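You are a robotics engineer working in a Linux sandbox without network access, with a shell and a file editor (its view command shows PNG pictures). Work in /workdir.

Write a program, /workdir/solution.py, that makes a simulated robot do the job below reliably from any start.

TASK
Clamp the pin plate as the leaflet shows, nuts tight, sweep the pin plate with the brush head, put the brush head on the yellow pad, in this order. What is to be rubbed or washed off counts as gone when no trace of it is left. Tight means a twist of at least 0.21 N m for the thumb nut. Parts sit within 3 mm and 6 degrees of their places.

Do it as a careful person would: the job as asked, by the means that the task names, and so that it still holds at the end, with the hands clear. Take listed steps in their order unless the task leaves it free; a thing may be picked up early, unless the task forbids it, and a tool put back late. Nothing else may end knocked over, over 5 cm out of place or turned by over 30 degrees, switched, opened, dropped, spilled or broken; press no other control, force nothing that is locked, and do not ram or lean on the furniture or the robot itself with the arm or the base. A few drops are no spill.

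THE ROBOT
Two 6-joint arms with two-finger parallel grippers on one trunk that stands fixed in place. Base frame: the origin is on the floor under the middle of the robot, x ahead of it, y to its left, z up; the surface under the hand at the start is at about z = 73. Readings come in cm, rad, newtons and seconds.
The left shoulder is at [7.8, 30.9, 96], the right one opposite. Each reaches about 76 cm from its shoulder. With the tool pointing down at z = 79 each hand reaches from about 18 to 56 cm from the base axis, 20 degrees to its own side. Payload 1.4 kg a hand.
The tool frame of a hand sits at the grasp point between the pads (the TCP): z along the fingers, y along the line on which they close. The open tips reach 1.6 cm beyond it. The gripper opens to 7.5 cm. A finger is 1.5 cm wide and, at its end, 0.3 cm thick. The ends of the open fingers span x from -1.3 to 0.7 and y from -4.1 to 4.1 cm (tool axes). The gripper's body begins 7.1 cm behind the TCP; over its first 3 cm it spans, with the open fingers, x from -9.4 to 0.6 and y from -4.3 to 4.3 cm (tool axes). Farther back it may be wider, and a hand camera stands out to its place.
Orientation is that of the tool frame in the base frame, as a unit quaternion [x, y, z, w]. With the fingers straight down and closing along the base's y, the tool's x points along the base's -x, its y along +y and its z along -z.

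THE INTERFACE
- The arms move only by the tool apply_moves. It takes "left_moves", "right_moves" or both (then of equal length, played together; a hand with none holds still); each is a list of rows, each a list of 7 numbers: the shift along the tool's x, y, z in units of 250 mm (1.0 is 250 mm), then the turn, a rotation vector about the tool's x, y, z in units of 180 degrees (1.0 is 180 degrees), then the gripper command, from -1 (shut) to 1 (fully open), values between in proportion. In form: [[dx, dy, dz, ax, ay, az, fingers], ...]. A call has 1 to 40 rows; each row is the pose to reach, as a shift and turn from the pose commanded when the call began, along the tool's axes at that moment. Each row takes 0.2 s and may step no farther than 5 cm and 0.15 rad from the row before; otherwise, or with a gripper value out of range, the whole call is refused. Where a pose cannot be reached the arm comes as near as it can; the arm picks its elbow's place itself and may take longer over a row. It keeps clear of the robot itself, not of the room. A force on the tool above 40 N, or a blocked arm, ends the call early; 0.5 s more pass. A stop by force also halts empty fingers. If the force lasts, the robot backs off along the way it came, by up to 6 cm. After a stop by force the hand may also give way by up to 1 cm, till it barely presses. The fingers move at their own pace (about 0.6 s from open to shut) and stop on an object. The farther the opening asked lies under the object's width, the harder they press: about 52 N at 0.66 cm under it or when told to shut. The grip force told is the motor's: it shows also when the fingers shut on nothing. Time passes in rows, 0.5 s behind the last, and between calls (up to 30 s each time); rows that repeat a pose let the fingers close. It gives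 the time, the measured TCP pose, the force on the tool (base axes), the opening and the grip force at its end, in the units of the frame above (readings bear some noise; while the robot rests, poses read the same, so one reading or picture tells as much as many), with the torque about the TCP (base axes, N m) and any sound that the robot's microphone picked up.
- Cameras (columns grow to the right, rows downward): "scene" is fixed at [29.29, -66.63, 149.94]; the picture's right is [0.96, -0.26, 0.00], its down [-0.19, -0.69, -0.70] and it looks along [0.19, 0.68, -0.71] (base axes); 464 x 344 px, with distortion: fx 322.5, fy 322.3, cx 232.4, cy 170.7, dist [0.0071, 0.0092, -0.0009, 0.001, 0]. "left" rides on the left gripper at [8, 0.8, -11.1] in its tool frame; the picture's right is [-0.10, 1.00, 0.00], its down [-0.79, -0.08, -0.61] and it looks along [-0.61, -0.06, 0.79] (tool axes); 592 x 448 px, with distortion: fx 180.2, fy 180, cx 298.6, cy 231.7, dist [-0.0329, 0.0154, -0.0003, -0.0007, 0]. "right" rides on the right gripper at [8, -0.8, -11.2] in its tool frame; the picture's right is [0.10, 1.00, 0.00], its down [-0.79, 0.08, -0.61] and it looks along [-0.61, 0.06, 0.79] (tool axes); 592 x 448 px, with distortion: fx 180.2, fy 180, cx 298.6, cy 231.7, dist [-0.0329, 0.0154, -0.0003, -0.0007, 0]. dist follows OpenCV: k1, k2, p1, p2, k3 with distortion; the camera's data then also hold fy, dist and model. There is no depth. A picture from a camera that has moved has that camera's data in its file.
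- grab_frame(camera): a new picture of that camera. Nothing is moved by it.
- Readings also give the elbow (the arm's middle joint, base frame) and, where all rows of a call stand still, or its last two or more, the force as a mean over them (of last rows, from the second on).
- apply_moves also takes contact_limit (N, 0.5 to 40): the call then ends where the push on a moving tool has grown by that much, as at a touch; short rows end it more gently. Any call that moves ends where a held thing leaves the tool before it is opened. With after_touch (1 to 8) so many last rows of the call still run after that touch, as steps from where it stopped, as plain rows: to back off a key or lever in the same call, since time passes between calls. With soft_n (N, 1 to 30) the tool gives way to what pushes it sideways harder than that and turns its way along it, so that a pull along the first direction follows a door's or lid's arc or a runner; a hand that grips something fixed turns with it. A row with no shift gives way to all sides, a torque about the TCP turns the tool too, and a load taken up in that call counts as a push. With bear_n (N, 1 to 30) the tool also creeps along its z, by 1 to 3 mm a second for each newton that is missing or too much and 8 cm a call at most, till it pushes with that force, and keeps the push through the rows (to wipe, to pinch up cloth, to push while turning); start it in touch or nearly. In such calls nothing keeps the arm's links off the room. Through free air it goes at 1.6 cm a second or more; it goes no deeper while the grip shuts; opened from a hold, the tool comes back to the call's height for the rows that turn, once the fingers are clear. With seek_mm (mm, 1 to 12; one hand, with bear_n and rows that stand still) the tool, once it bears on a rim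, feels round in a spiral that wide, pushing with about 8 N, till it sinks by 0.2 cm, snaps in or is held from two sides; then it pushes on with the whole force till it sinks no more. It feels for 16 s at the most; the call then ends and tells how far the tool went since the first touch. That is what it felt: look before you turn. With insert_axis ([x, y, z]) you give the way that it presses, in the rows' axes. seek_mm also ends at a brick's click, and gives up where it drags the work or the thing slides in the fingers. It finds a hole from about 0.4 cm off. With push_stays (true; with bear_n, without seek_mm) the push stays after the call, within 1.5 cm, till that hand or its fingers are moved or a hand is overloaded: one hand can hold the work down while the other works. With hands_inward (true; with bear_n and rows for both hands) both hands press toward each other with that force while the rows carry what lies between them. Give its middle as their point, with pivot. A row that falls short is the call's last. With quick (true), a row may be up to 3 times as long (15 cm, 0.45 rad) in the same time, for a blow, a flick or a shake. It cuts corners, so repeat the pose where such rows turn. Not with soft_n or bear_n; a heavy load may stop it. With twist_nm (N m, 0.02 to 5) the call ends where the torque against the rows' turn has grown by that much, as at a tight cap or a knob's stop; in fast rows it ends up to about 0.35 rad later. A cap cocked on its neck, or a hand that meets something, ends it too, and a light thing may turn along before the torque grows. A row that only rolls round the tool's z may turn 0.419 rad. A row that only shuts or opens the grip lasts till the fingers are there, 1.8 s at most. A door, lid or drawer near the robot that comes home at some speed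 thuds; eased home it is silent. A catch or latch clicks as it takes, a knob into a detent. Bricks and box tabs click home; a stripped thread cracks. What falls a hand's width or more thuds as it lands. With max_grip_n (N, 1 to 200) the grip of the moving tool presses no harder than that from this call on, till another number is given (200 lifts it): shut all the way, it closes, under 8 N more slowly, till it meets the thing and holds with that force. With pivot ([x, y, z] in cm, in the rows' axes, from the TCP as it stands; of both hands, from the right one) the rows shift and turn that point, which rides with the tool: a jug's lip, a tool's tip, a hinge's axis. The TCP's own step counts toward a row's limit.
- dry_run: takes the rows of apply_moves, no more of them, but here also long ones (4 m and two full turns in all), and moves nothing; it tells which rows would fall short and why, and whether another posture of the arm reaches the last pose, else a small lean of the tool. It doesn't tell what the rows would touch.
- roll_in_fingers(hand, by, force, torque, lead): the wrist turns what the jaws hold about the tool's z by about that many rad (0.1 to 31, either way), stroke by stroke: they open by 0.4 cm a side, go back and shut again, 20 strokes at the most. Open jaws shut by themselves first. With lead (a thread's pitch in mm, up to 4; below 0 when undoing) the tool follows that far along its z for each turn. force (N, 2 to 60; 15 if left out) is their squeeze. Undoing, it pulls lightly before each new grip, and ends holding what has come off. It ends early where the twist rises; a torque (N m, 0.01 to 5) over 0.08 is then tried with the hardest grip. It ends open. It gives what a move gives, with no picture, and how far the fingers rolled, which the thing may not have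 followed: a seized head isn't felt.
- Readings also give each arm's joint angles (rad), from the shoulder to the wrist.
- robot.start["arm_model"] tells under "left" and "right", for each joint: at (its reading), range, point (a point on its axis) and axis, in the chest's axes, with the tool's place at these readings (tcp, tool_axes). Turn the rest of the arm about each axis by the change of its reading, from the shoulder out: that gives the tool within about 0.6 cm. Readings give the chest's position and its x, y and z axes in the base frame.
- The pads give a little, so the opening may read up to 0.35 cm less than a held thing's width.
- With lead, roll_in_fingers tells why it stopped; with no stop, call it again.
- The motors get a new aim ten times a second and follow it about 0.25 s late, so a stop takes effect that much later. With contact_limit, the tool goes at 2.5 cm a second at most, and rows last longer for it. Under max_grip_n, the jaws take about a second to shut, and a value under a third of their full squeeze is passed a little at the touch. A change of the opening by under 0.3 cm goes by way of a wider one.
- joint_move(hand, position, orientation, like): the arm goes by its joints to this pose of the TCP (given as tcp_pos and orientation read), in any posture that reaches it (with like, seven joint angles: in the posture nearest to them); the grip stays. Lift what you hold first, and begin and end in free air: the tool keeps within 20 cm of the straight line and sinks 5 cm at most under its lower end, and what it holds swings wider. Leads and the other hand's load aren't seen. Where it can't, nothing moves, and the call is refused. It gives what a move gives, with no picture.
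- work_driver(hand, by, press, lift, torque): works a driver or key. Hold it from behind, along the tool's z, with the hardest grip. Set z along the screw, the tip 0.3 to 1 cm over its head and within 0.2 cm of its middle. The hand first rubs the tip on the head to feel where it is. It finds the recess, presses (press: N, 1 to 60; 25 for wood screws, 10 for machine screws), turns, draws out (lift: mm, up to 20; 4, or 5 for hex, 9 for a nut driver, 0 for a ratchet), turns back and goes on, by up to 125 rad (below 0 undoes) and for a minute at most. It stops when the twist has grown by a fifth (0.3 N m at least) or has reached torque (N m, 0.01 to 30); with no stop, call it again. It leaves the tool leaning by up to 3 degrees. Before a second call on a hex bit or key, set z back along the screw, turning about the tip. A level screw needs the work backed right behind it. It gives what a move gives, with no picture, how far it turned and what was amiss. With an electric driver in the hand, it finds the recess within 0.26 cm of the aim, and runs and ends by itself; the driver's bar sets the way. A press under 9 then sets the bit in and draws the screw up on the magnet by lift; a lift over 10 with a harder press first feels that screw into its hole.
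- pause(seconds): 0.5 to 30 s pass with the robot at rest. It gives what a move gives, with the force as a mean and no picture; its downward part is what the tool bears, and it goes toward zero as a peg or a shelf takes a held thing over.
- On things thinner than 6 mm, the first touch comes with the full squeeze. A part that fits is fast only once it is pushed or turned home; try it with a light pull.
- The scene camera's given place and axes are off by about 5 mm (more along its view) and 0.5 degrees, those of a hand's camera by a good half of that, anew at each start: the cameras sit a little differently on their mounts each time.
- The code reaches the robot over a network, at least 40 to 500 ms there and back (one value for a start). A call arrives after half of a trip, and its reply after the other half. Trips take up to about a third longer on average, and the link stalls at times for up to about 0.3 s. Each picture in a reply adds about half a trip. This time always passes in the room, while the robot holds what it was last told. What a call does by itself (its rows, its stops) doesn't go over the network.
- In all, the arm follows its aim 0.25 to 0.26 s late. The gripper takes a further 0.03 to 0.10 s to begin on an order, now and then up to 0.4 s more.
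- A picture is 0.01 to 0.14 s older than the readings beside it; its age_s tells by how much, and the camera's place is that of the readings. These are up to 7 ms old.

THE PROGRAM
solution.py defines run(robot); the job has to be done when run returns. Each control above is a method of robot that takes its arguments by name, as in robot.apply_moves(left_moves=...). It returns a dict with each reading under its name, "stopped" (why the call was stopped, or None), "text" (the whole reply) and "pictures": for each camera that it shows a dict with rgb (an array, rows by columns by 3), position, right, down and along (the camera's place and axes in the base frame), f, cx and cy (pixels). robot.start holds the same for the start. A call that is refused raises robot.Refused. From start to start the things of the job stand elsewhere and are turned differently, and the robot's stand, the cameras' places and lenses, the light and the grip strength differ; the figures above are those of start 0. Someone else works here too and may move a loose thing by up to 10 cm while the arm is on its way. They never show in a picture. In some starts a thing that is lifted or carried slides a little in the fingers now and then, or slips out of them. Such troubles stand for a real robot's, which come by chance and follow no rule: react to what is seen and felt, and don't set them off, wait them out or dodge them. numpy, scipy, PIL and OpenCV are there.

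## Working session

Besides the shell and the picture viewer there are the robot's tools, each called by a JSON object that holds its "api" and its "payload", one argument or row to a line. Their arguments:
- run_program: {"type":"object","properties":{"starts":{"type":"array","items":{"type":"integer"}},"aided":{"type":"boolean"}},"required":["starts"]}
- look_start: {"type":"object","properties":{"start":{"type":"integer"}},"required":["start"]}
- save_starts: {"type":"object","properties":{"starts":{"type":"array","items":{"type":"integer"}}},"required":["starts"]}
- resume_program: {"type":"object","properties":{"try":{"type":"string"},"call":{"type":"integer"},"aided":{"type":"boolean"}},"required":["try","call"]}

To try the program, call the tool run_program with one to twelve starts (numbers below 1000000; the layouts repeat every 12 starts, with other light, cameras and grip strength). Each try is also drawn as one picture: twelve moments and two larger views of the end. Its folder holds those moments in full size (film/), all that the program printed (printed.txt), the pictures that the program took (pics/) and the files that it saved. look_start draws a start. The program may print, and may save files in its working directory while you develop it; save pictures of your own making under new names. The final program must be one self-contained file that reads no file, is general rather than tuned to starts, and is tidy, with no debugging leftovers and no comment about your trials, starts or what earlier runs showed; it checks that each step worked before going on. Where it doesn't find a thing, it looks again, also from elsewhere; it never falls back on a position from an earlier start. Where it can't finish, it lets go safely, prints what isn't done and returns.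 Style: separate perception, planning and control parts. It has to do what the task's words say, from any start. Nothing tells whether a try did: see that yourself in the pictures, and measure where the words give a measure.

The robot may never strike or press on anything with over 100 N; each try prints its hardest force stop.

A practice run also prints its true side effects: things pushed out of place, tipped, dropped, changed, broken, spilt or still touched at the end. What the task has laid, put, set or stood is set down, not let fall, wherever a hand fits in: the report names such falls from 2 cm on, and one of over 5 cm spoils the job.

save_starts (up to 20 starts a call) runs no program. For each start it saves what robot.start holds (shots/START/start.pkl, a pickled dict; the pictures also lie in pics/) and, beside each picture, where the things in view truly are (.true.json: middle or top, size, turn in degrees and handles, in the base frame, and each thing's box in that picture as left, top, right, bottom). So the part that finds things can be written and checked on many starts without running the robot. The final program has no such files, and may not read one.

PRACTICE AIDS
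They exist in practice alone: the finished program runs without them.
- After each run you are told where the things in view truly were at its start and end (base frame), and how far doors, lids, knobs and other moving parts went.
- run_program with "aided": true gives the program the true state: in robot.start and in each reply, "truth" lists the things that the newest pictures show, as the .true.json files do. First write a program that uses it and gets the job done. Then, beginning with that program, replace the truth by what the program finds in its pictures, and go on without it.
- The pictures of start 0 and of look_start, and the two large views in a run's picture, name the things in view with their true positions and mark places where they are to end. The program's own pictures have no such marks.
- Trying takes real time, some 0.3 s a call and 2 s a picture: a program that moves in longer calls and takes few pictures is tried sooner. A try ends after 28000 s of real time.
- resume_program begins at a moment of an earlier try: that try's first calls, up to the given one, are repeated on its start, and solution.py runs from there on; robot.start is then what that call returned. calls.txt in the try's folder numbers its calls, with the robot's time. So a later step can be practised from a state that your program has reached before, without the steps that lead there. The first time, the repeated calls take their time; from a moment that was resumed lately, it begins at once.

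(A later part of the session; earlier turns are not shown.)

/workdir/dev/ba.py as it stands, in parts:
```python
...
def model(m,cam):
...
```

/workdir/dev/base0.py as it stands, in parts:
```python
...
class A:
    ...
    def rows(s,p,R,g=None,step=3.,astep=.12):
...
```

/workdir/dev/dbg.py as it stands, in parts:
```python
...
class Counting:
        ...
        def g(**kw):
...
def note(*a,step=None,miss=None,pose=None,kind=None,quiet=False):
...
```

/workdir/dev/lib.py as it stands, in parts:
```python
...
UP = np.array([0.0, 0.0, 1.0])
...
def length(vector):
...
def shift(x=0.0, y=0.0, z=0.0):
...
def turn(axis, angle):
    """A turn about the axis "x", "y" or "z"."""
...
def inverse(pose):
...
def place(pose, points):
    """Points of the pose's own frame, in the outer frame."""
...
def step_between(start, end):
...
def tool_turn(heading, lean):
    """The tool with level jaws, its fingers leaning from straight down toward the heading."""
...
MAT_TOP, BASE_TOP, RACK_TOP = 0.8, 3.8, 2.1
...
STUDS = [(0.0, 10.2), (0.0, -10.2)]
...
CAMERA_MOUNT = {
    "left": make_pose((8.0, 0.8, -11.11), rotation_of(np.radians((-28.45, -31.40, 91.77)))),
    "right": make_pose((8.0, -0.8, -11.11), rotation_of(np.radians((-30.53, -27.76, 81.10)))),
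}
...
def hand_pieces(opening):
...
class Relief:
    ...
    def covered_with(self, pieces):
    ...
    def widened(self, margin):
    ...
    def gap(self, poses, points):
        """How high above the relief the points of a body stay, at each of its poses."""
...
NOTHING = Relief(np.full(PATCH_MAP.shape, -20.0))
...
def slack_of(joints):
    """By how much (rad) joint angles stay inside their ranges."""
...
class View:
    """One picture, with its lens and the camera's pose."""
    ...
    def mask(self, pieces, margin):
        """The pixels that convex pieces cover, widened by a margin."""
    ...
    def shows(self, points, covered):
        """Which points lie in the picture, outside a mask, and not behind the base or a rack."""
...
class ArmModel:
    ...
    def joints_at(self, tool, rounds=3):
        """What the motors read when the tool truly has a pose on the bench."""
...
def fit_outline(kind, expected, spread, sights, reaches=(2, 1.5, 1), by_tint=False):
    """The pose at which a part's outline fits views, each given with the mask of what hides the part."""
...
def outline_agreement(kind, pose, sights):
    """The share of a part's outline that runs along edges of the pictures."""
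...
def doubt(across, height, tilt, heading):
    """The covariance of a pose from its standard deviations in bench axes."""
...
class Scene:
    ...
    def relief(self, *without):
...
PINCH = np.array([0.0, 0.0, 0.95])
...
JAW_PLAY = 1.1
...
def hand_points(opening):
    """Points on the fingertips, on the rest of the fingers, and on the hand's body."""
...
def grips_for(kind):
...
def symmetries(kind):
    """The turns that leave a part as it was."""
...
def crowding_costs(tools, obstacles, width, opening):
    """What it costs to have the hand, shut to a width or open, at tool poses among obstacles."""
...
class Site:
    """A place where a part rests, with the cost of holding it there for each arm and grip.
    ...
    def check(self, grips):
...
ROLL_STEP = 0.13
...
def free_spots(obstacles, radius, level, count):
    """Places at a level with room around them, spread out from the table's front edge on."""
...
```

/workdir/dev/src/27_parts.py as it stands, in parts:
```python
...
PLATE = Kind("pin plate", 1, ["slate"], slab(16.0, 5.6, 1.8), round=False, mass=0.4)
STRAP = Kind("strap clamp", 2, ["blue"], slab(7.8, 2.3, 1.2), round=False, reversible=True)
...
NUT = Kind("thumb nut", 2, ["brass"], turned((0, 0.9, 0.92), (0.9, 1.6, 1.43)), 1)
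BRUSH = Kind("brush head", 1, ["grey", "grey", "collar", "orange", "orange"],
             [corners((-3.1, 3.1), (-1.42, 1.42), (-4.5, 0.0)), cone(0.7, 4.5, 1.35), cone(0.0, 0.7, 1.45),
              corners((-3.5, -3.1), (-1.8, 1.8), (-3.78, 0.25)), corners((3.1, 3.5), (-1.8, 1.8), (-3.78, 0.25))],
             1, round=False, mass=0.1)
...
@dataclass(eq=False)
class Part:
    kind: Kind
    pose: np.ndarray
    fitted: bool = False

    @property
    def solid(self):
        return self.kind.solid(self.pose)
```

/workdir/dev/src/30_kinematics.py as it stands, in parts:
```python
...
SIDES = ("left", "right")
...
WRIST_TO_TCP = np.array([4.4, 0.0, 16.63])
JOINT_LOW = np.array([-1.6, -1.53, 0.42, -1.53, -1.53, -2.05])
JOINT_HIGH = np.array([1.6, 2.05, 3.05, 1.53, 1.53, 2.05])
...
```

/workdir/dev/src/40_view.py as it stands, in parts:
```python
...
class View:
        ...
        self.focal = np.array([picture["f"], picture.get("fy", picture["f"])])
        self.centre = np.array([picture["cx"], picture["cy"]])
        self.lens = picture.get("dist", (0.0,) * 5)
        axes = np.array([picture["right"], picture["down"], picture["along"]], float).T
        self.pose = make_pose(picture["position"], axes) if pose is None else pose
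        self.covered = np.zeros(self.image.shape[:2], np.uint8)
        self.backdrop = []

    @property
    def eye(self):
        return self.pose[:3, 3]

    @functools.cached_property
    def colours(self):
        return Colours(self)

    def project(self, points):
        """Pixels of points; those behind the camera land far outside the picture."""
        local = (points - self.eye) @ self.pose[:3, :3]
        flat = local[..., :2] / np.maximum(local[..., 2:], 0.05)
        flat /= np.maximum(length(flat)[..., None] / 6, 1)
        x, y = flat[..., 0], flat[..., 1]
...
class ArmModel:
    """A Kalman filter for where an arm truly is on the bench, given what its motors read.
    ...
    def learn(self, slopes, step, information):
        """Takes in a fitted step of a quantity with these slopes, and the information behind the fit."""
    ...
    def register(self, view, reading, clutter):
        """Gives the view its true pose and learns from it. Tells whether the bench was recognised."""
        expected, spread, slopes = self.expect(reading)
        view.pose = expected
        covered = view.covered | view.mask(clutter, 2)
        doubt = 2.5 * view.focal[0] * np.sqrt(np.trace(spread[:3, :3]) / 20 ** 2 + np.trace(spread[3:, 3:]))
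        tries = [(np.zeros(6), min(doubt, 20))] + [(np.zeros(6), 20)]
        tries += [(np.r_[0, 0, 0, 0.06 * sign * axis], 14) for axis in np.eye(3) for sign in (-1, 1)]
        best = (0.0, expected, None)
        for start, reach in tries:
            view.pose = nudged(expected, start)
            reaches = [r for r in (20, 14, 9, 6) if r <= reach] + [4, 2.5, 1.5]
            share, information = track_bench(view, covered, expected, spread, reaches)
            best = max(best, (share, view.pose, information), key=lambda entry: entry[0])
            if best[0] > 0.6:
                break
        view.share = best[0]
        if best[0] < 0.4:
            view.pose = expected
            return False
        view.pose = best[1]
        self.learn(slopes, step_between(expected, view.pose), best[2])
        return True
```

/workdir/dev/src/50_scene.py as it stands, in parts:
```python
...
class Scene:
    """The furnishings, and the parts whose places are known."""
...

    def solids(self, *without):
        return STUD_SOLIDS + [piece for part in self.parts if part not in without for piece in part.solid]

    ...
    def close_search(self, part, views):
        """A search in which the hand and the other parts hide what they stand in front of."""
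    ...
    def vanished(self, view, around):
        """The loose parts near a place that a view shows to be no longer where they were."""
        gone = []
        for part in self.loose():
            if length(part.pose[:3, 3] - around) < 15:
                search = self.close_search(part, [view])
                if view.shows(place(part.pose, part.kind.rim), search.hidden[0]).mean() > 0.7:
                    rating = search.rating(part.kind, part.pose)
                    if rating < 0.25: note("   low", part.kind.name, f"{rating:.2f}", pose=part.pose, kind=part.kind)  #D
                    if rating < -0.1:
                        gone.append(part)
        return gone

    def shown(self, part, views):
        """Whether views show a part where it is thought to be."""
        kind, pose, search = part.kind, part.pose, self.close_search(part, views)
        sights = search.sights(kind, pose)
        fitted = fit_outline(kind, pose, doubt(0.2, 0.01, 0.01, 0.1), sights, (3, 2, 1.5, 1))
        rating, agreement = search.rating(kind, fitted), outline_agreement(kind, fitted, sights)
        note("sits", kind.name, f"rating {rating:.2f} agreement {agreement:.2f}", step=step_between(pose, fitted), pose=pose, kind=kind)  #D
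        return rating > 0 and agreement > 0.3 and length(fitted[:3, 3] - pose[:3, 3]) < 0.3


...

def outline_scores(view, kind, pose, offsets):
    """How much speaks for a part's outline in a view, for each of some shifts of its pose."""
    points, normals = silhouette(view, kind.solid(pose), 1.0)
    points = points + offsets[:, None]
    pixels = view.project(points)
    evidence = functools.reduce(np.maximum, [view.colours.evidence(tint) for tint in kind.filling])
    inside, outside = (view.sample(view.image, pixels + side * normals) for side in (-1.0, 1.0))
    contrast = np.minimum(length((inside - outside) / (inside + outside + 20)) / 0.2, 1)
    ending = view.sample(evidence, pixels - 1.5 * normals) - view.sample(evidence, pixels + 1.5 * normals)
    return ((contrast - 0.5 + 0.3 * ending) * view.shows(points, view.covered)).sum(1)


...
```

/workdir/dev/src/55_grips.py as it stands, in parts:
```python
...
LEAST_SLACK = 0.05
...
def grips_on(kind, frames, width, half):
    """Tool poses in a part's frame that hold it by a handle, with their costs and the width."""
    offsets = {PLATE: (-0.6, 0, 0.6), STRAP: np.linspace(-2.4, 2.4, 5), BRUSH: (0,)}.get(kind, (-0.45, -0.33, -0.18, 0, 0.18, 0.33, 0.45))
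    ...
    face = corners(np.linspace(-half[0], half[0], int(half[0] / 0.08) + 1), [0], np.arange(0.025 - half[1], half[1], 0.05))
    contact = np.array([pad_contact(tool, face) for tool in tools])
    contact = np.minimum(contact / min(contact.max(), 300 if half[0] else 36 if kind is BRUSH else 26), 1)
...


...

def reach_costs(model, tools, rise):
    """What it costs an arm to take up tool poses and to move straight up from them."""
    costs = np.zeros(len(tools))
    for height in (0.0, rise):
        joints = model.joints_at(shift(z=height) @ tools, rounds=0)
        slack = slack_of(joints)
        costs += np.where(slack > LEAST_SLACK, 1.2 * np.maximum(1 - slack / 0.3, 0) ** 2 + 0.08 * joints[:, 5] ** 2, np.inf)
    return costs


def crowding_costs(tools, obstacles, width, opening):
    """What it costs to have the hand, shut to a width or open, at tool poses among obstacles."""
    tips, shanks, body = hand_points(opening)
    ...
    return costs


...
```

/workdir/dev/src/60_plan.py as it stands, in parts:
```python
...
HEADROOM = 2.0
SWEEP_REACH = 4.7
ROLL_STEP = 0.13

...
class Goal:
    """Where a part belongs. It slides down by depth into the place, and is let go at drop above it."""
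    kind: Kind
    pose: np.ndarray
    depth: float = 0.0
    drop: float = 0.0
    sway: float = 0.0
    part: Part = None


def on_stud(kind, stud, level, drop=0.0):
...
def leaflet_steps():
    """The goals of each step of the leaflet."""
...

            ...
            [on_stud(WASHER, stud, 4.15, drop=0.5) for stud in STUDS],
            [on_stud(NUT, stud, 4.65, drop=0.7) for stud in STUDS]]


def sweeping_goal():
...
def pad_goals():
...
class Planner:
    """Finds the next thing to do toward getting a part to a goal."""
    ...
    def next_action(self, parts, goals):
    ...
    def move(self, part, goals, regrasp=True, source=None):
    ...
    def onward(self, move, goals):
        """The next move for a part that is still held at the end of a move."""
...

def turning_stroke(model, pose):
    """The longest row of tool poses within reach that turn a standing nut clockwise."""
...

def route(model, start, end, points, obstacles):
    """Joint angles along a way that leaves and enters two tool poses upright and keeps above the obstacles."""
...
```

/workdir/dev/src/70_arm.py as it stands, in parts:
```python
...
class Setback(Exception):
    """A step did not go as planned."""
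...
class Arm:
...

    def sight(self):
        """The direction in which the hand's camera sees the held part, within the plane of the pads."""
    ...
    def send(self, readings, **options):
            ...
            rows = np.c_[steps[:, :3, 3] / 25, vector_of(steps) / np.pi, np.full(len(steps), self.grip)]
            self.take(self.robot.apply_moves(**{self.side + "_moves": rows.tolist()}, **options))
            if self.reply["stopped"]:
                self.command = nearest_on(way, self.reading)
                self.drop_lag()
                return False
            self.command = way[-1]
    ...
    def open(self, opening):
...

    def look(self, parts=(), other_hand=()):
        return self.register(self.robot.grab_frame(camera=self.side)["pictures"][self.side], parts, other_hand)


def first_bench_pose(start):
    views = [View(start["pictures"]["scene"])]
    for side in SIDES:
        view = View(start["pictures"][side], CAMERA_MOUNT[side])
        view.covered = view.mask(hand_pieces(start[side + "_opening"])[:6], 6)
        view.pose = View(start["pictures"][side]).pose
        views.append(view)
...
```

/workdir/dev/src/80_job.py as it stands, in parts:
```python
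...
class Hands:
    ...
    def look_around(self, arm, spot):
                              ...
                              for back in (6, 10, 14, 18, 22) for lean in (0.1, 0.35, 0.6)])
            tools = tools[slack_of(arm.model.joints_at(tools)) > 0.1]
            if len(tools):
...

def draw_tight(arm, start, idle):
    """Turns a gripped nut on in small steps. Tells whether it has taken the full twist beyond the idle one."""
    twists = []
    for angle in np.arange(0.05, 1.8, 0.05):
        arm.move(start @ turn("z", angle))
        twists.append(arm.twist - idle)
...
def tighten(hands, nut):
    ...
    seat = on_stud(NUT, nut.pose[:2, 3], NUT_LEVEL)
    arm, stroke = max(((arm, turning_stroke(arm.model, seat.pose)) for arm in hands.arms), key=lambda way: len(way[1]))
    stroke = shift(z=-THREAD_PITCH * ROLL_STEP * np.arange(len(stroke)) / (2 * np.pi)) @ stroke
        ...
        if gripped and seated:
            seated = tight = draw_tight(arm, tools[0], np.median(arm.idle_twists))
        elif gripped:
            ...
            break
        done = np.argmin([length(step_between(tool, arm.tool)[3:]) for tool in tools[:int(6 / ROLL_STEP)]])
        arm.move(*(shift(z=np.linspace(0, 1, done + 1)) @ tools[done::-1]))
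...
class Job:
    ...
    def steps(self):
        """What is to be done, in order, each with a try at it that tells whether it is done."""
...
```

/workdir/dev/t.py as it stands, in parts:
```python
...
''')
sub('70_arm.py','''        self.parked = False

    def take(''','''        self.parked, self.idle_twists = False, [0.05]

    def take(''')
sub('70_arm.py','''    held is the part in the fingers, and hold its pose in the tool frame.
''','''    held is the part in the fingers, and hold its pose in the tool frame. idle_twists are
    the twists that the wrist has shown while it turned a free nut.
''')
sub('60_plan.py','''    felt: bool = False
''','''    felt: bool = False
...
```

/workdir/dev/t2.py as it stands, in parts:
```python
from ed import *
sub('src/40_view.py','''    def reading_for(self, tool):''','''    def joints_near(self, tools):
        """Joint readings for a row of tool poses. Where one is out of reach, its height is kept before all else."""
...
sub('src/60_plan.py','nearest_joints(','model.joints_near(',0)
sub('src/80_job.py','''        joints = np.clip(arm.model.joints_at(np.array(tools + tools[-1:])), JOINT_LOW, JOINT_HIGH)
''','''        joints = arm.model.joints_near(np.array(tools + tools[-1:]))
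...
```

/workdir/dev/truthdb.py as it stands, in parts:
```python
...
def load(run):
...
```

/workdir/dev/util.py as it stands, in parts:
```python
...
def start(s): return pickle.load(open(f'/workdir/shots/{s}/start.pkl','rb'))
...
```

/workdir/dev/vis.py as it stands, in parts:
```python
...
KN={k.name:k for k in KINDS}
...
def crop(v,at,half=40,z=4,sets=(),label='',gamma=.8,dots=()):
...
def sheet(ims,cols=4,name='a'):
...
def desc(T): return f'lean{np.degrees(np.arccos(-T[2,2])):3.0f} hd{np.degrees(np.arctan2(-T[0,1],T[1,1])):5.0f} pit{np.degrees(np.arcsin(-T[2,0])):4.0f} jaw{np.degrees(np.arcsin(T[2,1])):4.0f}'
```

```bash
cd /workdir/dev; cat > ed.py <<'E'
import os
def path(f): return '/workdir/dev/'+('src/' if f[0].isdigit() else '')+f
def sub(f,a,b,n=1):
    f=path(f);s=open(f).read()
    assert s.count(a)>=1,(f,a)
    assert n==0 or s.count(a)==1,('several',f,a)
    open(f,'w').write(s.replace(a,b))
def between(f,a,b,new):
    f=path(f);s=open(f).read();i=s.index(a);j=s.index(b,i) if b else len(s)
    open(f,'w').write(s[:i]+new+s[j:])
E
cat > t1.py <<'E'
from ed import *
between('40_view.py','        view.share = best[0]\n',None,'''        share, pose, information = best
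        view.share = share  #D
        view.pose, step = expected, step_between(expected, pose)
        if share < 0.3:
            return False
        if step @ np.linalg.solve(np.eye(6) + information @ spread, information @ step) > 11 ** 2:
            note("   surprise", round(share, 2), step=step)  #D
            self.spread[self.NEAR, self.NEAR] += np.diag(2 * self.NEAR_SPREAD ** 2)
            return False
        view.pose = pose
        self.learn(slopes, step, information)
        return True


''')
sub('30_kinematics.py','-1.53, 0.42, -1.53','-1.53, 0.5, -1.53')
between('70_arm.py','    def look(self, parts=()','def first_bench_pose','''    def look(self, parts=(), other_hand=()):
        """A view from the hand's camera. One in which the bench is not recognised is taken again."""
        for _ in range(3):
            view = self.register(self.robot.grab_frame(camera=self.side)["pictures"][self.side], parts, other_hand)
            if view.placed:
                break
        return view


''')
sub('70_arm.py','''            self.take(self.robot.apply_moves(**{self.side + "_moves": rows.tolist()}, **options))
''','''            try:
                self.take(self.robot.apply_moves(**{self.side + "_moves": rows.tolist()}, **options))
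            except self.robot.Refused as refusal:
                raise Setback(f"a move was refused: {refusal}") from refusal
''')
sub('70_arm.py','''    def sight(self):''','''    @property
    def empty(self):
        """Whether the shut fingers have nothing between them."""
        return self.opening < 0.15

    def sight(self):''')
sub('60_plan.py','SWEEP_REACH = 4.7\nROLL_STEP = 0.13','SWEEP_REACH = 5.0\nROLL_STEP = 0.13\nNUT_LEVEL, THREAD_LENGTH, THREAD_PITCH = 4.65, 0.78, 0.125')
sub('60_plan.py','on_stud(NUT, stud, 4.65, drop=0.7)','on_stud(NUT, stud, NUT_LEVEL + THREAD_LENGTH)')
sub('60_plan.py','''    sway: float = 0.0
    part: Part = None
''','''    sway: float = 0.0
    part: Part = None
    felt: bool = False
''')
sub('60_plan.py','''    """Where a part belongs. It slides down by depth into the place, and is let go at drop above it."""''','''    """Where a part belongs. It slides down by depth into the place, and is let go at drop above it.

    part is the one seen to be there, and felt tells that one was felt to go in.
    """''')
between('50_scene.py','    def shown(self','def outline_scores','''    def shown(self, part, views, faintly=False):
        """Whether views show a part where it is thought to be."""
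        kind, pose, search = part.kind, part.pose, self.close_search(part, views)
        sights = search.sights(kind, pose)
        fitted = fit_outline(kind, pose, doubt(0.2, 0.01, 0.01, 0.1), sights, (3, 2, 1.5, 1))
        rating, agreement = search.rating(kind, fitted), outline_agreement(kind, fitted, sights)
        note("sits", kind.name, f"rating {rating:.2f} agreement {agreement:.2f}", step=step_between(pose, fitted), pose=pose, kind=kind)  #D
        clear = rating + agreement > 0.1 if faintly else rating > 0 and agreement > 0.3
        return bool(clear and length(fitted[:3, 3] - pose[:3, 3]) < 0.3)


def height_on_stud(goal, view):
    """How far above its seat a view shows a round part on its stud."""
    heights = np.arange(-0.2, goal.depth, 0.05)
    return max(heights[outline_scores(view, goal.kind, goal.pose, heights[:, None] * UP).argmax()], 0.0)


''')
sub('50_scene.py','''    def solids(self, *without):''','''    def complete(self, kind):
        return sum(part.fitted and part.kind is kind for part in self.parts) == kind.count

    def solids(self, *without):''')
sub('50_scene.py','''            if length(part.pose[:3, 3] - around) < 15:''','''            if length(part.pose[:3, 3] - around) < 15 and not part.confirmed:''')
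sub('27_parts.py','''class Part:
    kind: Kind
    pose: np.ndarray
    fitted: bool = False
''','''class Part:
    """One part. It is confirmed once it has been doubted and then found again at the same place."""
    kind: Kind
    pose: np.ndarray
    fitted: bool = False
    confirmed: bool = False
''')
E
python t1.py && python t.py && ./mk.sh e0.py && python -c "import lib" && tail -5 src/40_view.py src/50_scene.py | cat -A | cut -c1-60
cat > tplan.py <<'E'
from vis import *
import sys,time
SH={3:-5,6:-5,7:-5,8:-10}
def BT(s): return shift(47.3,2+SH.get(s%12,0),73)
def layout(L):
    s=Scene();s.furnishings,P=pickle.load(open(f'det{L}.pkl','rb'));s.parts=[Part(KN[n],T) for n,T in P]
    if L==5:
        s.parts=[p for p in s.parts if length(p.pose[:2,3]-(-9,50))>4]+[Part(BRUSH,shift(-8.35,48,1.7)@turn('z',np.arctan2(.9,-.43)+np.pi/2)@turn('x',np.pi/2))]
    for p in s.parts:
        if p.kind in(PLATE,STRAP) and p.pose[2,2]<0: p.pose=p.pose@turn('x',np.pi)
    M=[ArmModel(h,BT(L)) for h in SIDES]
    for m in M: m.anchor=np.array([0,.8,1.2,1,0,0])
    return s,M
if __name__=='__main__':
  for L in map(int,sys.argv[1:]):
    sc,M=layout(L);print('== L',L,'strokes',[[len(turning_stroke(m,on_stud(NUT,s,NUT_LEVEL).pose)) for m in M] for s in STUDS]);PL=Planner(sc,M)
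    for goals in leaflet_steps()+[[sweeping_goal()]]:
        for _ in range(9):
            G=[g for g in goals if g.part is None];P=[p for p in sc.parts if p.kind is goals[0].kind and not p.fitted]
            if not G or not P: break
            t=time.time();m=PL.next_action(P,G)
            if m is None: print('   NO PLAN',P[0].kind.name,[(p.pose[:3,3],p.pose[:3,2]) for p in P],f'{time.time()-t:.1f}s');[setattr(p,'fitted',True) or setattr(p,'pose',g.pose) for p,g in zip(P,G)];break
            if isinstance(m,Shove): print('SHOVE',m.part.kind.name,SIDES[m.arm],round(m.cost,1),m.part.pose[:3,3],m.end[:3,3],desc(m.tools[0]),f'{time.time()-t:.1f}s');m.part.pose=m.end;continue
            if m.cost>11 or not m.goal or len(sys.argv)==2: print(f'{m.part.kind.name:14s}{SIDES[m.arm]:6s}{m.cost:5.1f}',m.part.pose[:3,3].round(1),desc(m.start@m.grip),f'w{m.width:.1f} ->',m.end[:3,3].round(1),desc(m.end@m.grip),'' if m.goal else 'STOP',f'{time.time()-t:.1f}s',flush=True)
            m.part.pose=m.target.pose
            if m.goal: m.goal.part=m.part;m.part.fitted=True;m.part.pose=m.goal.pose
    if m and m.goal and m.goal.sway:
        o=PL.onward(m,pad_goals());print('   onward',o and (round(o.cost,1),bool(o.goal)))
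E
(OMP_NUM_THREADS=1 python tplan.py 0 1 2 3 4 5 > a.txt 2>&1 &  OMP_NUM_THREADS=1 python tplan.py 6 7 8 9 10 11 > b.txt 2>&1; wait); cat a.txt b.txt
```

```text
== L 0 strokes [[32, 0], [0, 32]]
   NO PLAN strap clamp [(array([ 19.06, -24.47,   0.6 ]), array([-0.,  0.,  1.]))] 1.3s
   onward (np.float32(0.6), True)
== L 1 strokes [[32, 0], [0, 32]]
   NO PLAN strap clamp [(array([ 19.37, -27.42,   0.6 ]), array([ 0.06, -0.  ,  1.  ]))] 1.4s
   NO PLAN brush head [(array([18.61, -0.5 ,  3.55]), array([0.87, 0.08, 0.49]))] 1.4s
== L 2 strokes [[32, 0], [0, 32]]
heel post     right  12.7 [  4.1 -32.1   1.9] lean 38 hd   99 pit  34 jaw -15 w2.1 -> [  0.  -13.4   5. ] lean 55 hd  -90 pit -55 jaw   0  9.1s
buffer sleeve right  15.4 [  3.1 -36.    1.7] lean  0 hd   47 pit  -0 jaw  -0 w1.8 -> [-15.    6.    1.7] lean  0 hd   60 pit   0 jaw   0 STOP 21.5s
strap clamp   right  16.6 [ -4.2 -22.4   1.4] lean  0 hd  -90 pit   0 jaw  -0 w2.3 -> [-13.5   3.    1.4] lean  0 hd   -0 pit   0 jaw   0 STOP 2.7s
brush head    left   21.9 [20.2  7.6  1.6] lean 48 hd  -64 pit  48 jaw  -4 w4.8 -> [-10.5 -34.5   2.6] lean 50 hd  -60 pit  50 jaw   0 STOP 0.7s
   onward (np.float32(17.9), False)
== L 3 strokes [[14, 0], [0, 32]]
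rest button   left   27.4 [19.1 20.7  0.7] lean 30 hd    9 pit  30 jaw   0 w1.4 -> [-4.5  6.   4.5] lean 30 hd  -30 pit  30 jaw   0 STOP 27.4s
rest button   left   34.4 [-3.  45.4  1.2] lean 30 hd   95 pit -30 jaw   0 w1.4 -> [-4.5  6.   4.5] lean 60 hd  -60 pit  60 jaw   0 STOP 11.9s
rest button   right  13.0 [-4.5  6.   4.5] lean 30 hd  -60 pit -30 jaw   0 w1.4 -> [-1.5 -5.8  3.7] lean 60 hd   30 pit  60 jaw   0  10.2s
strap clamp   right  16.6 [ -4.2 -22.4   1.4] lean  0 hd  -90 pit  -0 jaw  -0 w2.3 -> [-13.5  -6.    1.4] lean  0 hd   -0 pit   0 jaw   0 STOP 2.6s
   onward None
== L 4 strokes [[32, 0], [0, 32]]
strap clamp   right  16.0 [ -4.2 -35.1   1.4] lean 20 hd  -90 pit -20 jaw  -0 w2.3 -> [-13.5  -6.    1.4] lean 20 hd   90 pit -20 jaw   0 STOP 2.7s
   onward (np.float32(0.6), True)
== L 5 strokes [[32, 0], [0, 32]]
locating pin  left   22.6 [ 4.9 27.3  1.5] lean  0 hd    4 pit   0 jaw  -0 w1.4 -> [-15.   15.    1.5] lean  0 hd  -90 pit   0 jaw   0 STOP 13.0s
heel post     right  13.4 [  2.8 -31.2   1.9] lean  0 hd   87 pit   0 jaw   0 w2.1 -> [-15.    7.5   1.9] lean  0 hd   60 pit   0 jaw   0 STOP 9.7s
   NO PLAN strap clamp [(array([ 16.64, -36.27,   0.66]), array([ 0.13, -0.02,  0.99]))] 1.4s
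   onward (np.float32(5.4), True)
== L 6 strokes [[14, 0], [0, 32]]
stop pin      left   19.3 [17.2 27.1  0.9] lean 25 hd   -1 pit  25 jaw  -0 w1.8 -> [-15.   33.    1.7] lean 25 hd   90 pit  25 jaw   0 STOP 9.8s
strap clamp   right  17.5 [  3.4 -41.7   1.4] lean  0 hd  -21 pit   0 jaw  -0 w2.3 -> [-13.5  -6.    1.4] lean  0 hd   -0 pit   0 jaw   0 STOP 1.9s
   onward (np.float32(3.1), True)
== L 7 strokes [[14, 0], [0, 32]]
   NO PLAN strap clamp [(array([ 14.05, -13.17,   0.93]), array([0.5 , 0.  , 0.87]))] 1.8s
   onward (np.float32(2.2), True)
== L 8 strokes [[7, 2], [0, 32]]
   onward None
== L 9 strokes [[32, 0], [0, 32]]
strap clamp   right  16.6 [ -4.2 -22.4   1.4] lean  0 hd  -90 pit  -0 jaw  -0 w2.3 -> [-13.5   3.    1.4] lean  0 hd   -0 pit   0 jaw   0 STOP 2.6s
   onward (np.float32(0.6), True)
== L 10 strokes [[32, 0], [0, 32]]
strap clamp   right  16.0 [ -4.2 -35.1   1.4] lean 20 hd  -90 pit -20 jaw  -0 w2.3 -> [-13.5  -6.    1.4] lean 20 hd   90 pit -20 jaw   0 STOP 2.7s
   onward (np.float32(0.6), True)
== L 11 strokes [[32, 0], [0, 32]]
locating pin  left   23.6 [ 5.2 33.7  1.5] lean  0 hd   -5 pit   0 jaw  -0 w1.4 -> [-15.   15.    1.5] lean  0 hd  -90 pit   0 jaw   0 STOP 13.6s
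locating pin  left   11.7 [-15.   15.    1.5] lean 35 hd  -90 pit -35 jaw   0 w1.4 -> [ 1.5 -5.8  4.3] lean 55 hd  -30 pit  55 jaw   0  0.3s
strap clamp   right  16.0 [ -4.2 -35.1   1.4] lean 20 hd  -90 pit -20 jaw  -0 w2.3 -> [-13.5  -6.    1.4] lean 20 hd   90 pit -20 jaw   0 STOP 2.6s
   onward (np.float32(2.8), True)tail: option used in invalid context -- 5
```

```bash
cd /workdir/dev; cat > t.py <<'E'
from tplan import *
for L in (0,3,8):
    sc,M=layout(L)
    for stud,m in zip(STUDS,M):
        pose=on_stud(NUT,stud,NUT_LEVEL).pose;out=[]
        for lean in (0,5,10,15,20):
            tools = shift(*pose[:3, 3]) @ shift(z=1.0) @ tool_turn(-np.arange(0, 4 * np.pi, ROLL_STEP), np.radians(lean)) @ shift(*-PINCH)
            j=m.joints_at(tools);r=[]
            for lim in (.47,.6,.75):
                ok=(slack_of(np.where(np.arange(6)==2,1.5,j))>.05)&(j[:,2]>lim);st=np.flatnonzero(np.r_[True,~ok,True]);r.append(int(np.diff(st).max()-1))
            out.append((lean,r))
        print(L,m.side,out)
E
python t.py
```

```text
0 left [(0, [32, 32, 32]), (5, [32, 32, 32]), (10, [32, 32, 32]), (15, [30, 30, 30]), (20, [30, 30, 30])]
0 right [(0, [32, 32, 12]), (5, [32, 32, 32]), (10, [31, 31, 31]), (15, [30, 30, 30]), (20, [30, 30, 30])]
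3 left [(0, [32, 13, 10]), (5, [32, 32, 32]), (10, [31, 31, 31]), (15, [31, 31, 31]), (20, [30, 30, 30])]
3 right [(0, [32, 32, 32]), (5, [32, 32, 32]), (10, [31, 31, 31]), (15, [30, 30, 30]), (20, [30, 30, 30])]
8 left [(0, [8, 7, 5]), (5, [12, 9, 5]), (10, [31, 31, 31]), (15, [31, 31, 27]), (20, [28, 28, 25])]
8 right [(0, [32, 32, 32]), (5, [32, 32, 32]), (10, [31, 31, 31]), (15, [31, 31, 31]), (20, [30, 30, 30])]
```

```bash
cd /workdir/dev; cat > t1.py <<'E'
from ed import *
sub('30_kinematics.py','-1.53, 0.5, -1.53','-1.53, 0.42, -1.53')
between('55_grips.py','def reach_costs','def crowding_costs','''def reach_costs(model, tools, rise):
    """What it costs an arm to take up tool poses and to move straight up from them. A stretched arm is unsteady."""
    costs = np.zeros(len(tools))
    for height in (0.0, rise):
        joints = model.joints_at(shift(z=height) @ tools, rounds=0)
        slack, stretch = slack_of(joints), np.maximum(1 - (joints[:, 2] - JOINT_LOW[2]) / 0.3, 0)
        strain = 1.2 * np.maximum(1 - slack / 0.3, 0) ** 2 + 2 * stretch ** 2 + 0.08 * joints[:, 5] ** 2
        costs += np.where(slack > LEAST_SLACK, strain, np.inf)
    return costs


''')
between('60_plan.py','def turning_stroke','def route','''def turned_about(centre, angles):
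    """The motions that turn clockwise about the vertical through a point."""
    return shift(*centre) @ turn("z", -np.asarray(angles)) @ shift(*-centre)


def turning_stroke(model, centre):
    """The longest row of tool poses within easy reach that turn a nut. The tool leans no more than it must."""
    strokes = []
    for lean in np.radians((0, 5, 10, 15)):
        start = shift(*centre + 0.25 * UP) @ tool_turn(0, lean) @ shift(*-PINCH)
        tools = turned_about(centre, np.arange(0, 4 * np.pi, ROLL_STEP)) @ start
        joints = model.joints_at(shift(z=1.0) @ tools)
        stops = np.flatnonzero(np.r_[True, (slack_of(joints) < LEAST_SLACK) | (joints[:, 2] < 0.7), True])
        longest = np.diff(stops).argmax()
        strokes.append((np.diff(stops).max() - 50 * lean, tools[stops[longest]:stops[longest + 1] - 1]))
    return max(strokes, key=first)[1]


''')
sub('80_job.py','turning_stroke(arm.model, seat.pose)','turning_stroke(arm.model, seat.pose[:3, 3])')
sub('80_job.py','''def draw_tight(arm, start, idle):
    """Turns a gripped nut on in small steps. Tells whether it has taken the full twist beyond the idle one."""
    twists = []
    for angle in np.arange(0.05, 1.8, 0.05):
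        arm.move(start @ turn("z", angle))''','''def draw_tight(arm, start, centre):
    """Turns a gripped nut on in small steps. Tells whether it has taken the full twist beyond the idle one."""
    twists, idle = [], np.median(arm.idle_twists)
    for angle in np.arange(0.05, 1.8, 0.05):
        arm.move(turned_about(centre, angle) @ start)''')
sub('80_job.py','draw_tight(arm, tools[0], np.median(arm.idle_twists))','draw_tight(arm, tools[0], seat.pose[:3, 3])')
sub('80_job.py','for tool in tools[:int(6 / ROLL_STEP)]]','for tool in tools]')
sub('80_job.py','slack_of(arm.model.joints_at(tools)) > 0.1]','slack_of(arm.model.joints_at(tools)) > 0.2]')
sub('tplan.py','NUT_LEVEL).pose))','NUT_LEVEL).pose[:3,3]))')
E
python t1.py; ./mk.sh e0.py; (OMP_NUM_THREADS=1 python tplan.py 0 1 5 > a.txt 2>&1 &  OMP_NUM_THREADS=1 python tplan.py 7 8 3 > b.txt 2>&1; wait); cat a.txt b.txt | grep -E "==|SHOVE|NO PLAN|onward|strap"; ls /workdir/shots/7/pics /workdir/runs/011_start31/pics | head -30
```

```text
== L 0 strokes [[32, 0], [0, 32]]
SHOVE strap clamp right 10.8 [ 19.06 -24.47   0.6 ] [ 17.71 -23.35   0.6 ] lean 35 hd    4 pit  35 jaw   0 1.7s
strap clamp   right  27.6 [ 17.7 -23.3   0.6] lean 20 hd   20 pit  20 jaw   0 w2.3 -> [-13.5  12.    1.4] lean 20 hd   30 pit  20 jaw   0 STOP 2.0s
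   onward (np.float32(0.6), True)
== L 1 strokes [[32, 0], [0, 32]]
SHOVE strap clamp right 10.8 [ 19.37 -27.42   0.6 ] [ 18.14 -26.17   0.6 ] lean 35 hd    1 pit  35 jaw   0 1.3s
strap clamp   right  27.7 [ 18.1 -26.2   0.6] lean 20 hd   14 pit  20 jaw   0 w2.3 -> [-13.5  12.    1.4] lean 20 hd   30 pit  20 jaw   0 STOP 2.1s
   NO PLAN brush head [(array([18.61, -0.5 ,  3.55]), array([0.87, 0.08, 0.49]))] 1.5s
== L 5 strokes [[32, 0], [0, 32]]
SHOVE strap clamp right 12.1 [ 16.64 -36.27   0.66] [ 18.4  -34.86   0.6 ] lean 35 hd   -7 pit  35 jaw   0 1.4s
strap clamp   right  28.1 [ 18.4 -34.9   0.6] lean 20 hd  -11 pit  20 jaw   0 w2.3 -> [-13.5   3.    1.4] lean 20 hd   90 pit  20 jaw   0 STOP 1.9s
   onward (np.float32(5.4), True)
== L 7 strokes [[32, 0], [0, 32]]
   NO PLAN strap clamp [(array([ 14.05, -13.17,   0.93]), array([0.5 , 0.  , 0.87]))] 1.8s
   onward (np.float32(2.2), True)
== L 8 strokes [[31, 1], [0, 32]]
   onward None
== L 3 strokes [[32, 0], [0, 32]]
strap clamp   right  16.6 [ -4.2 -22.4   1.4] lean  0 hd  -90 pit  -0 jaw  -0 w2.3 -> [-13.5  -6.    1.4] lean  0 hd   -0 pit   0 jaw   0 STOP 2.3s
   onward None
/workdir/runs/011_start31/pics:
000_left.json
000_left.png
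000_right.json
000_right.png
000_scene.json
000_scene.png
002_right.json
002_right.png
005_right.json
005_right.png
007_right.json
007_right.png
010_right.json
010_right.png
012_right.json
012_right.png
014_right.json
014_right.png
018_left.json
018_left.png
020_left.json
020_left.png
023_left.json
023_left.png
025_left.json
025_left.png
027_left.json
027_left.png
030_left.json
```

```bash
cd /workdir/dev; cat > t.py <<'E'
from tplan import *
def finished(L,upto=9):
    sc,M=layout(L)
    for goals in leaflet_steps()[:upto]:
        for p,g in zip([p for p in sc.parts if p.kind is goals[0].kind],goals): p.pose,p.fitted=g.pose,True
    return sc,M,Planner(sc,M)
if __name__=='__main__':
  for L in (3,8,2,5):
    sc,M,PL=finished(L);P=[p for p in sc.parts if p.kind is BRUSH]
    for _ in range(4):
        m=PL.next_action(P,[sweeping_goal()]);print(L,SIDES[m.arm],m.cost,m.part.pose[:3,3],desc(m.start@m.grip),m.width,'->',m.end[:3,3],desc(m.end@m.grip),bool(m.goal));m.part.pose=m.target.pose
        if m.goal: break
    o=PL.onward(m,pad_goals());print('  onward',o and (o.cost,o.end[:3,3],desc(o.end@o.grip)))
    ob=sc.relief(P[0])
    for g in pad_goals():
        s=Site(BRUSH,g.pose,0,ob,M);s.check(np.arange(len(s.grips)));print('   pad',s.costs.min(1))
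    print('   spots',np.array(free_spots(ob,BRUSH.radius+.7,MAT_TOP,10))[:,:2].tolist(),BRUSH.radius)
E
cp t.py tfin.py; OMP_NUM_THREADS=1 python t.py
```

```text
3 right 1.8140389 [13.32  8.25  5.3 ] lean 45 hd   33 pit  45 jaw   0 2.7 -> [ 0.    0.   11.25] lean 45 hd   -0 pit  45 jaw   0 True
  onward None
   pad [0.05  inf]
   pad [0.05  inf]
   pad [0.05  inf]
   pad [0.05  inf]
   spots [[-10.5, -34.5], [-1.5, -34.5]] 5.645918880040697
8 right 1.4422604 [ 5.94 20.37  5.33] lean 40 hd   37 pit  40 jaw  -0 2.7 -> [ 0.    0.   11.25] lean 40 hd   -0 pit  40 jaw   0 True
  onward None
   pad [0.05  inf]
   pad [0.05  inf]
   pad [0.05  inf]
   pad [0.05  inf]
   spots [[-10.5, -34.5], [-1.5, -34.5]] 5.645918880040697
2 left 21.584293 [20.17  7.62  1.63] lean 48 hd  -64 pit  48 jaw  -4 4.75 -> [-10.5 -34.5   2.6] lean 50 hd  -60 pit  50 jaw   0 False
2 right 5.2940884 [-10.5 -34.5   2.6] lean 30 hd   30 pit -30 jaw  -0 2.7 -> [ 0.    0.   11.25] lean 60 hd   90 pit  60 jaw   0 True
  onward (np.float32(17.82424), array([-10.5, -34.5,   5.3]), 'lean 60 hd   30 pit  60 jaw   0')
   pad [0.05  inf]
   pad [0.05  inf]
   pad [0.05  inf]
   pad [0.05  inf]
   spots [[-10.5, -34.5], [-1.5, -34.5]] 5.645918880040697
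5 left 5.1233296 [-8.35 48.    1.7 ] lean 40 hd  116 pit -40 jaw  -0 2.7 -> [ 0.    0.   11.25] lean 50 hd  -90 pit  50 jaw   0 True
  onward (np.float32(5.35116), array([ 9. , 34.5,  5.3]), 'lean 50 hd   -0 pit  50 jaw   0')
   pad [0.05  inf]
   pad [0.05  inf]
   pad [0.05  inf]
   pad [0.05  inf]
   spots [[-10.5, -34.5], [-1.5, -34.5]] 5.645918880040697
```

```bash
cd /workdir/dev; cat > t.py <<'E'
from tplan import *
ims=[]
for run,L,kind,near in (('011_start25',1,BRUSH,(18,0)),('011_start31',7,STRAP,(14,-13)),('011_start29',5,STRAP,(16,-36))):
    d=pickle.load(open(f'/workdir/runs/{run}/log.pkl','rb'));G=d['log'];sc,M=layout(L)
    p=min([p for p in sc.parts if p.kind is kind],key=lambda p:length(p.pose[:2,3]-near));print(L,p.pose.round(2),sc.furnishings[0][[0,1,2,3]])
    V=[]
    for e in G:
        q=dict(e['pic']);q['rgb']=cv2.imdecode(q['rgb'],1) if q['rgb'].ndim<3 else q['rgb'];v=View(q,e['pose']);v.raw=q['rgb']
        m=e['tool'] if 'tool' in e else e['pose']@inverse(CAMERA_MOUNT[e['side']]);v.covered=v.mask([place(m,x) for x in hand_pieces(7.5)[:6]],1)
        if v.shows(place(p.pose,kind.rim),v.covered).mean()>.8: V.append(v)
    V.sort(key=lambda v:length(v.eye-p.pose[:3,3]))
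    for v in V[:3]: ims.append(crop(v,p.pose[:3,3],half=45,z=4,sets=[p.solid],label=f'L{L} {v.eye.round()}'))
sheet(ims,3)
E
OMP_NUM_THREADS=1 python t.py
```

```text
1 [[-0.11 -0.49  0.87 18.61]
 [ 0.99 -0.09  0.08 -0.5 ]
 [ 0.04  0.87  0.49  3.55]
 [ 0.    0.    0.    1.  ]] [[ 21.7  -20.63   0.  ]
 [ 20.95  22.37   0.  ]
 [ 40.   -20.31   0.  ]
 [ 39.25  22.69   0.  ]]
7 [[ -0.01   0.87   0.5   14.05]
 [ -1.    -0.01   0.   -13.17]
 [  0.01  -0.5    0.87   0.93]
 [  0.     0.     0.     1.  ]] [[ 22.83 -16.45   0.  ]
 [ 25.08  26.49   0.  ]
 [ 41.1  -17.41   0.  ]
 [ 43.35  25.53   0.  ]]
5 [[ -0.03   0.99   0.13  16.64]
 [ -1.    -0.02  -0.02 -36.27]
 [ -0.02  -0.13   0.99   0.66]
 [  0.     0.     0.     1.  ]] [[ 21.7  -16.73   0.  ]
 [ 26.2   26.04   0.  ]
 [ 39.9  -18.64   0.  ]
 [ 44.4   24.13   0.  ]]
```

View /workdir/pics/a.png

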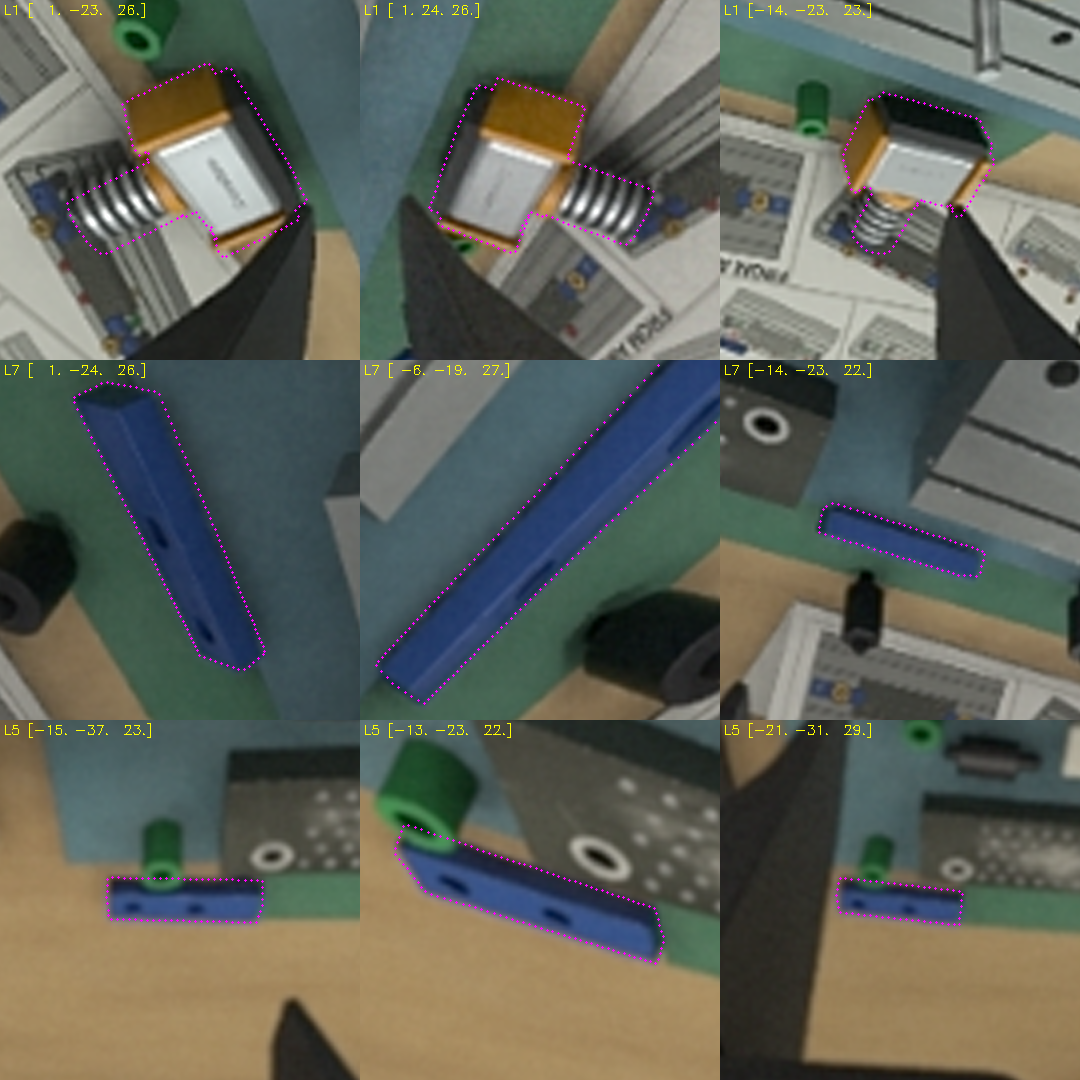

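```bash
cd /workdir/dev; cat > t.py <<'E'
from tfin import *
sc,M,PL=finished(1);p=[p for p in sc.parts if p.kind is BRUSH][0];ob=sc.relief(p)
grips,gc,w=grips_for(BRUSH);poses=p.pose@symmetries(BRUSH)
T=(poses[:,None]@grips).reshape(-1,4,4);W=np.tile(w,2);C=np.tile(gc,2)
itself=NOTHING.covered_with(p.solid).widened(.25)
for wd in np.unique(W):
  for a,m in enumerate(M):
    ok=(W==wd)&(T[:,2,2]<-.3);t=T[ok];c=C[ok];r=reach_costs(m,t,1.5);f=np.isfinite(r);t,r,c=t[f],r[f],c[f]
    if not len(t): print(wd,a,'none');continue
    cr=crowding_costs(t,ob,wd,wd+JAW_PLAY);g=itself.gap(t,np.vstack(hand_points(wd+JAW_PLAY)))
    print(wd,a,'reach',len(t),'lean min',np.degrees(np.arccos(-t[:,2,2].min())).round(),'crowd ok',np.isfinite(cr).sum(),'itself ok',(g>.1).sum(),'both',(np.isfinite(cr)&(g>.1)).sum())
    for k in np.argsort(r+c/2+np.minimum(cr,20))[:4]: print('    ',desc(t[k]),r[k].round(1),c[k].round(1),cr[k],g[k].round(2),[ob.widened(mm).gap(t[k],pp).round(1) for pp,mm in zip(hand_points(wd+JAW_PLAY),(.125,.375,1.))])
import json
for f in glob.glob('../shots/1/pics/*scene.true.json'): print([t for t in json.load(open(f))['things'] if 'brush' in t['name']])
for f in glob.glob('../shots/4/pics/*scene.true.json'): print([t for t in json.load(open(f))['things'] if 'brush' in t['name']])
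E
OMP_NUM_THREADS=1 python t.py
```

```text
2.7 0 reach 76 lean min 47.0 crowd ok 0 itself ok 16 both 0
     lean 70 hd    6 pit  69 jaw   2 0.0 1.4 inf -0.05 [np.float64(3.3), np.float64(4.5), np.float64(-7.9)]
     lean 70 hd    6 pit  69 jaw   2 0.0 1.4 inf -0.05 [np.float64(3.3), np.float64(4.5), np.float64(-7.9)]
     lean 65 hd    6 pit  64 jaw   2 0.0 1.4 inf 0.21 [np.float64(3.4), np.float64(4.7), np.float64(-6.5)]
     lean 65 hd    6 pit  64 jaw   2 0.0 1.4 inf 0.21 [np.float64(3.4), np.float64(4.7), np.float64(-6.5)]
2.7 1 reach 50 lean min 55.0 crowd ok 0 itself ok 18 both 0
     lean 70 hd    6 pit  69 jaw   2 0.0 1.4 inf -0.05 [np.float64(3.3), np.float64(4.5), np.float64(-7.9)]
     lean 70 hd    6 pit  69 jaw   2 0.0 1.4 inf -0.05 [np.float64(3.3), np.float64(4.5), np.float64(-7.9)]
     lean 65 hd    6 pit  64 jaw   2 0.0 1.4 inf 0.21 [np.float64(3.4), np.float64(4.7), np.float64(-6.5)]
     lean 65 hd    6 pit  64 jaw   2 0.0 1.4 inf 0.21 [np.float64(3.4), np.float64(4.7), np.float64(-6.5)]
4.75 0 reach 220 lean min 30.0 crowd ok 66 itself ok 0 both 0
     lean 43 hd  -85 pit  28 jaw  29 0.2 1.4 0.5 -2.19 [np.float64(0.5), np.float64(1.0), np.float64(2.2)]
     lean 43 hd  -85 pit  28 jaw  29 0.2 1.5 0.5 -2.19 [np.float64(0.5), np.float64(1.0), np.float64(2.2)]
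     lean 32 hd  -85 pit  11 jaw  29 0.2 2.9 0.0 -1.4 [np.float64(0.5), np.float64(2.0), np.float64(4.0)]
     lean 32 hd  -85 pit  11 jaw  29 0.2 2.9 0.0 -1.4 [np.float64(0.5), np.float64(2.0), np.float64(4.0)]
4.75 1 reach 220 lean min 30.0 crowd ok 102 itself ok 0 both 0
     lean 37 hd   95 pit  20 jaw -29 0.2 1.4 0.5 -2.08 [np.float64(0.6), np.float64(1.1), np.float64(3.3)]
     lean 40 hd   95 pit  24 jaw -29 0.2 1.4 0.5 -2.12 [np.float64(0.5), np.float64(1.1), np.float64(3.7)]
     lean 43 hd   95 pit  28 jaw -29 0.3 1.4 0.5 -2.15 [np.float64(0.5), np.float64(1.0), np.float64(3.5)]
     lean 46 hd   95 pit  32 jaw -29 0.3 1.4 0.5 -2.17 [np.float64(0.5), np.float64(0.9), np.float64(2.7)]
[]
[]
```

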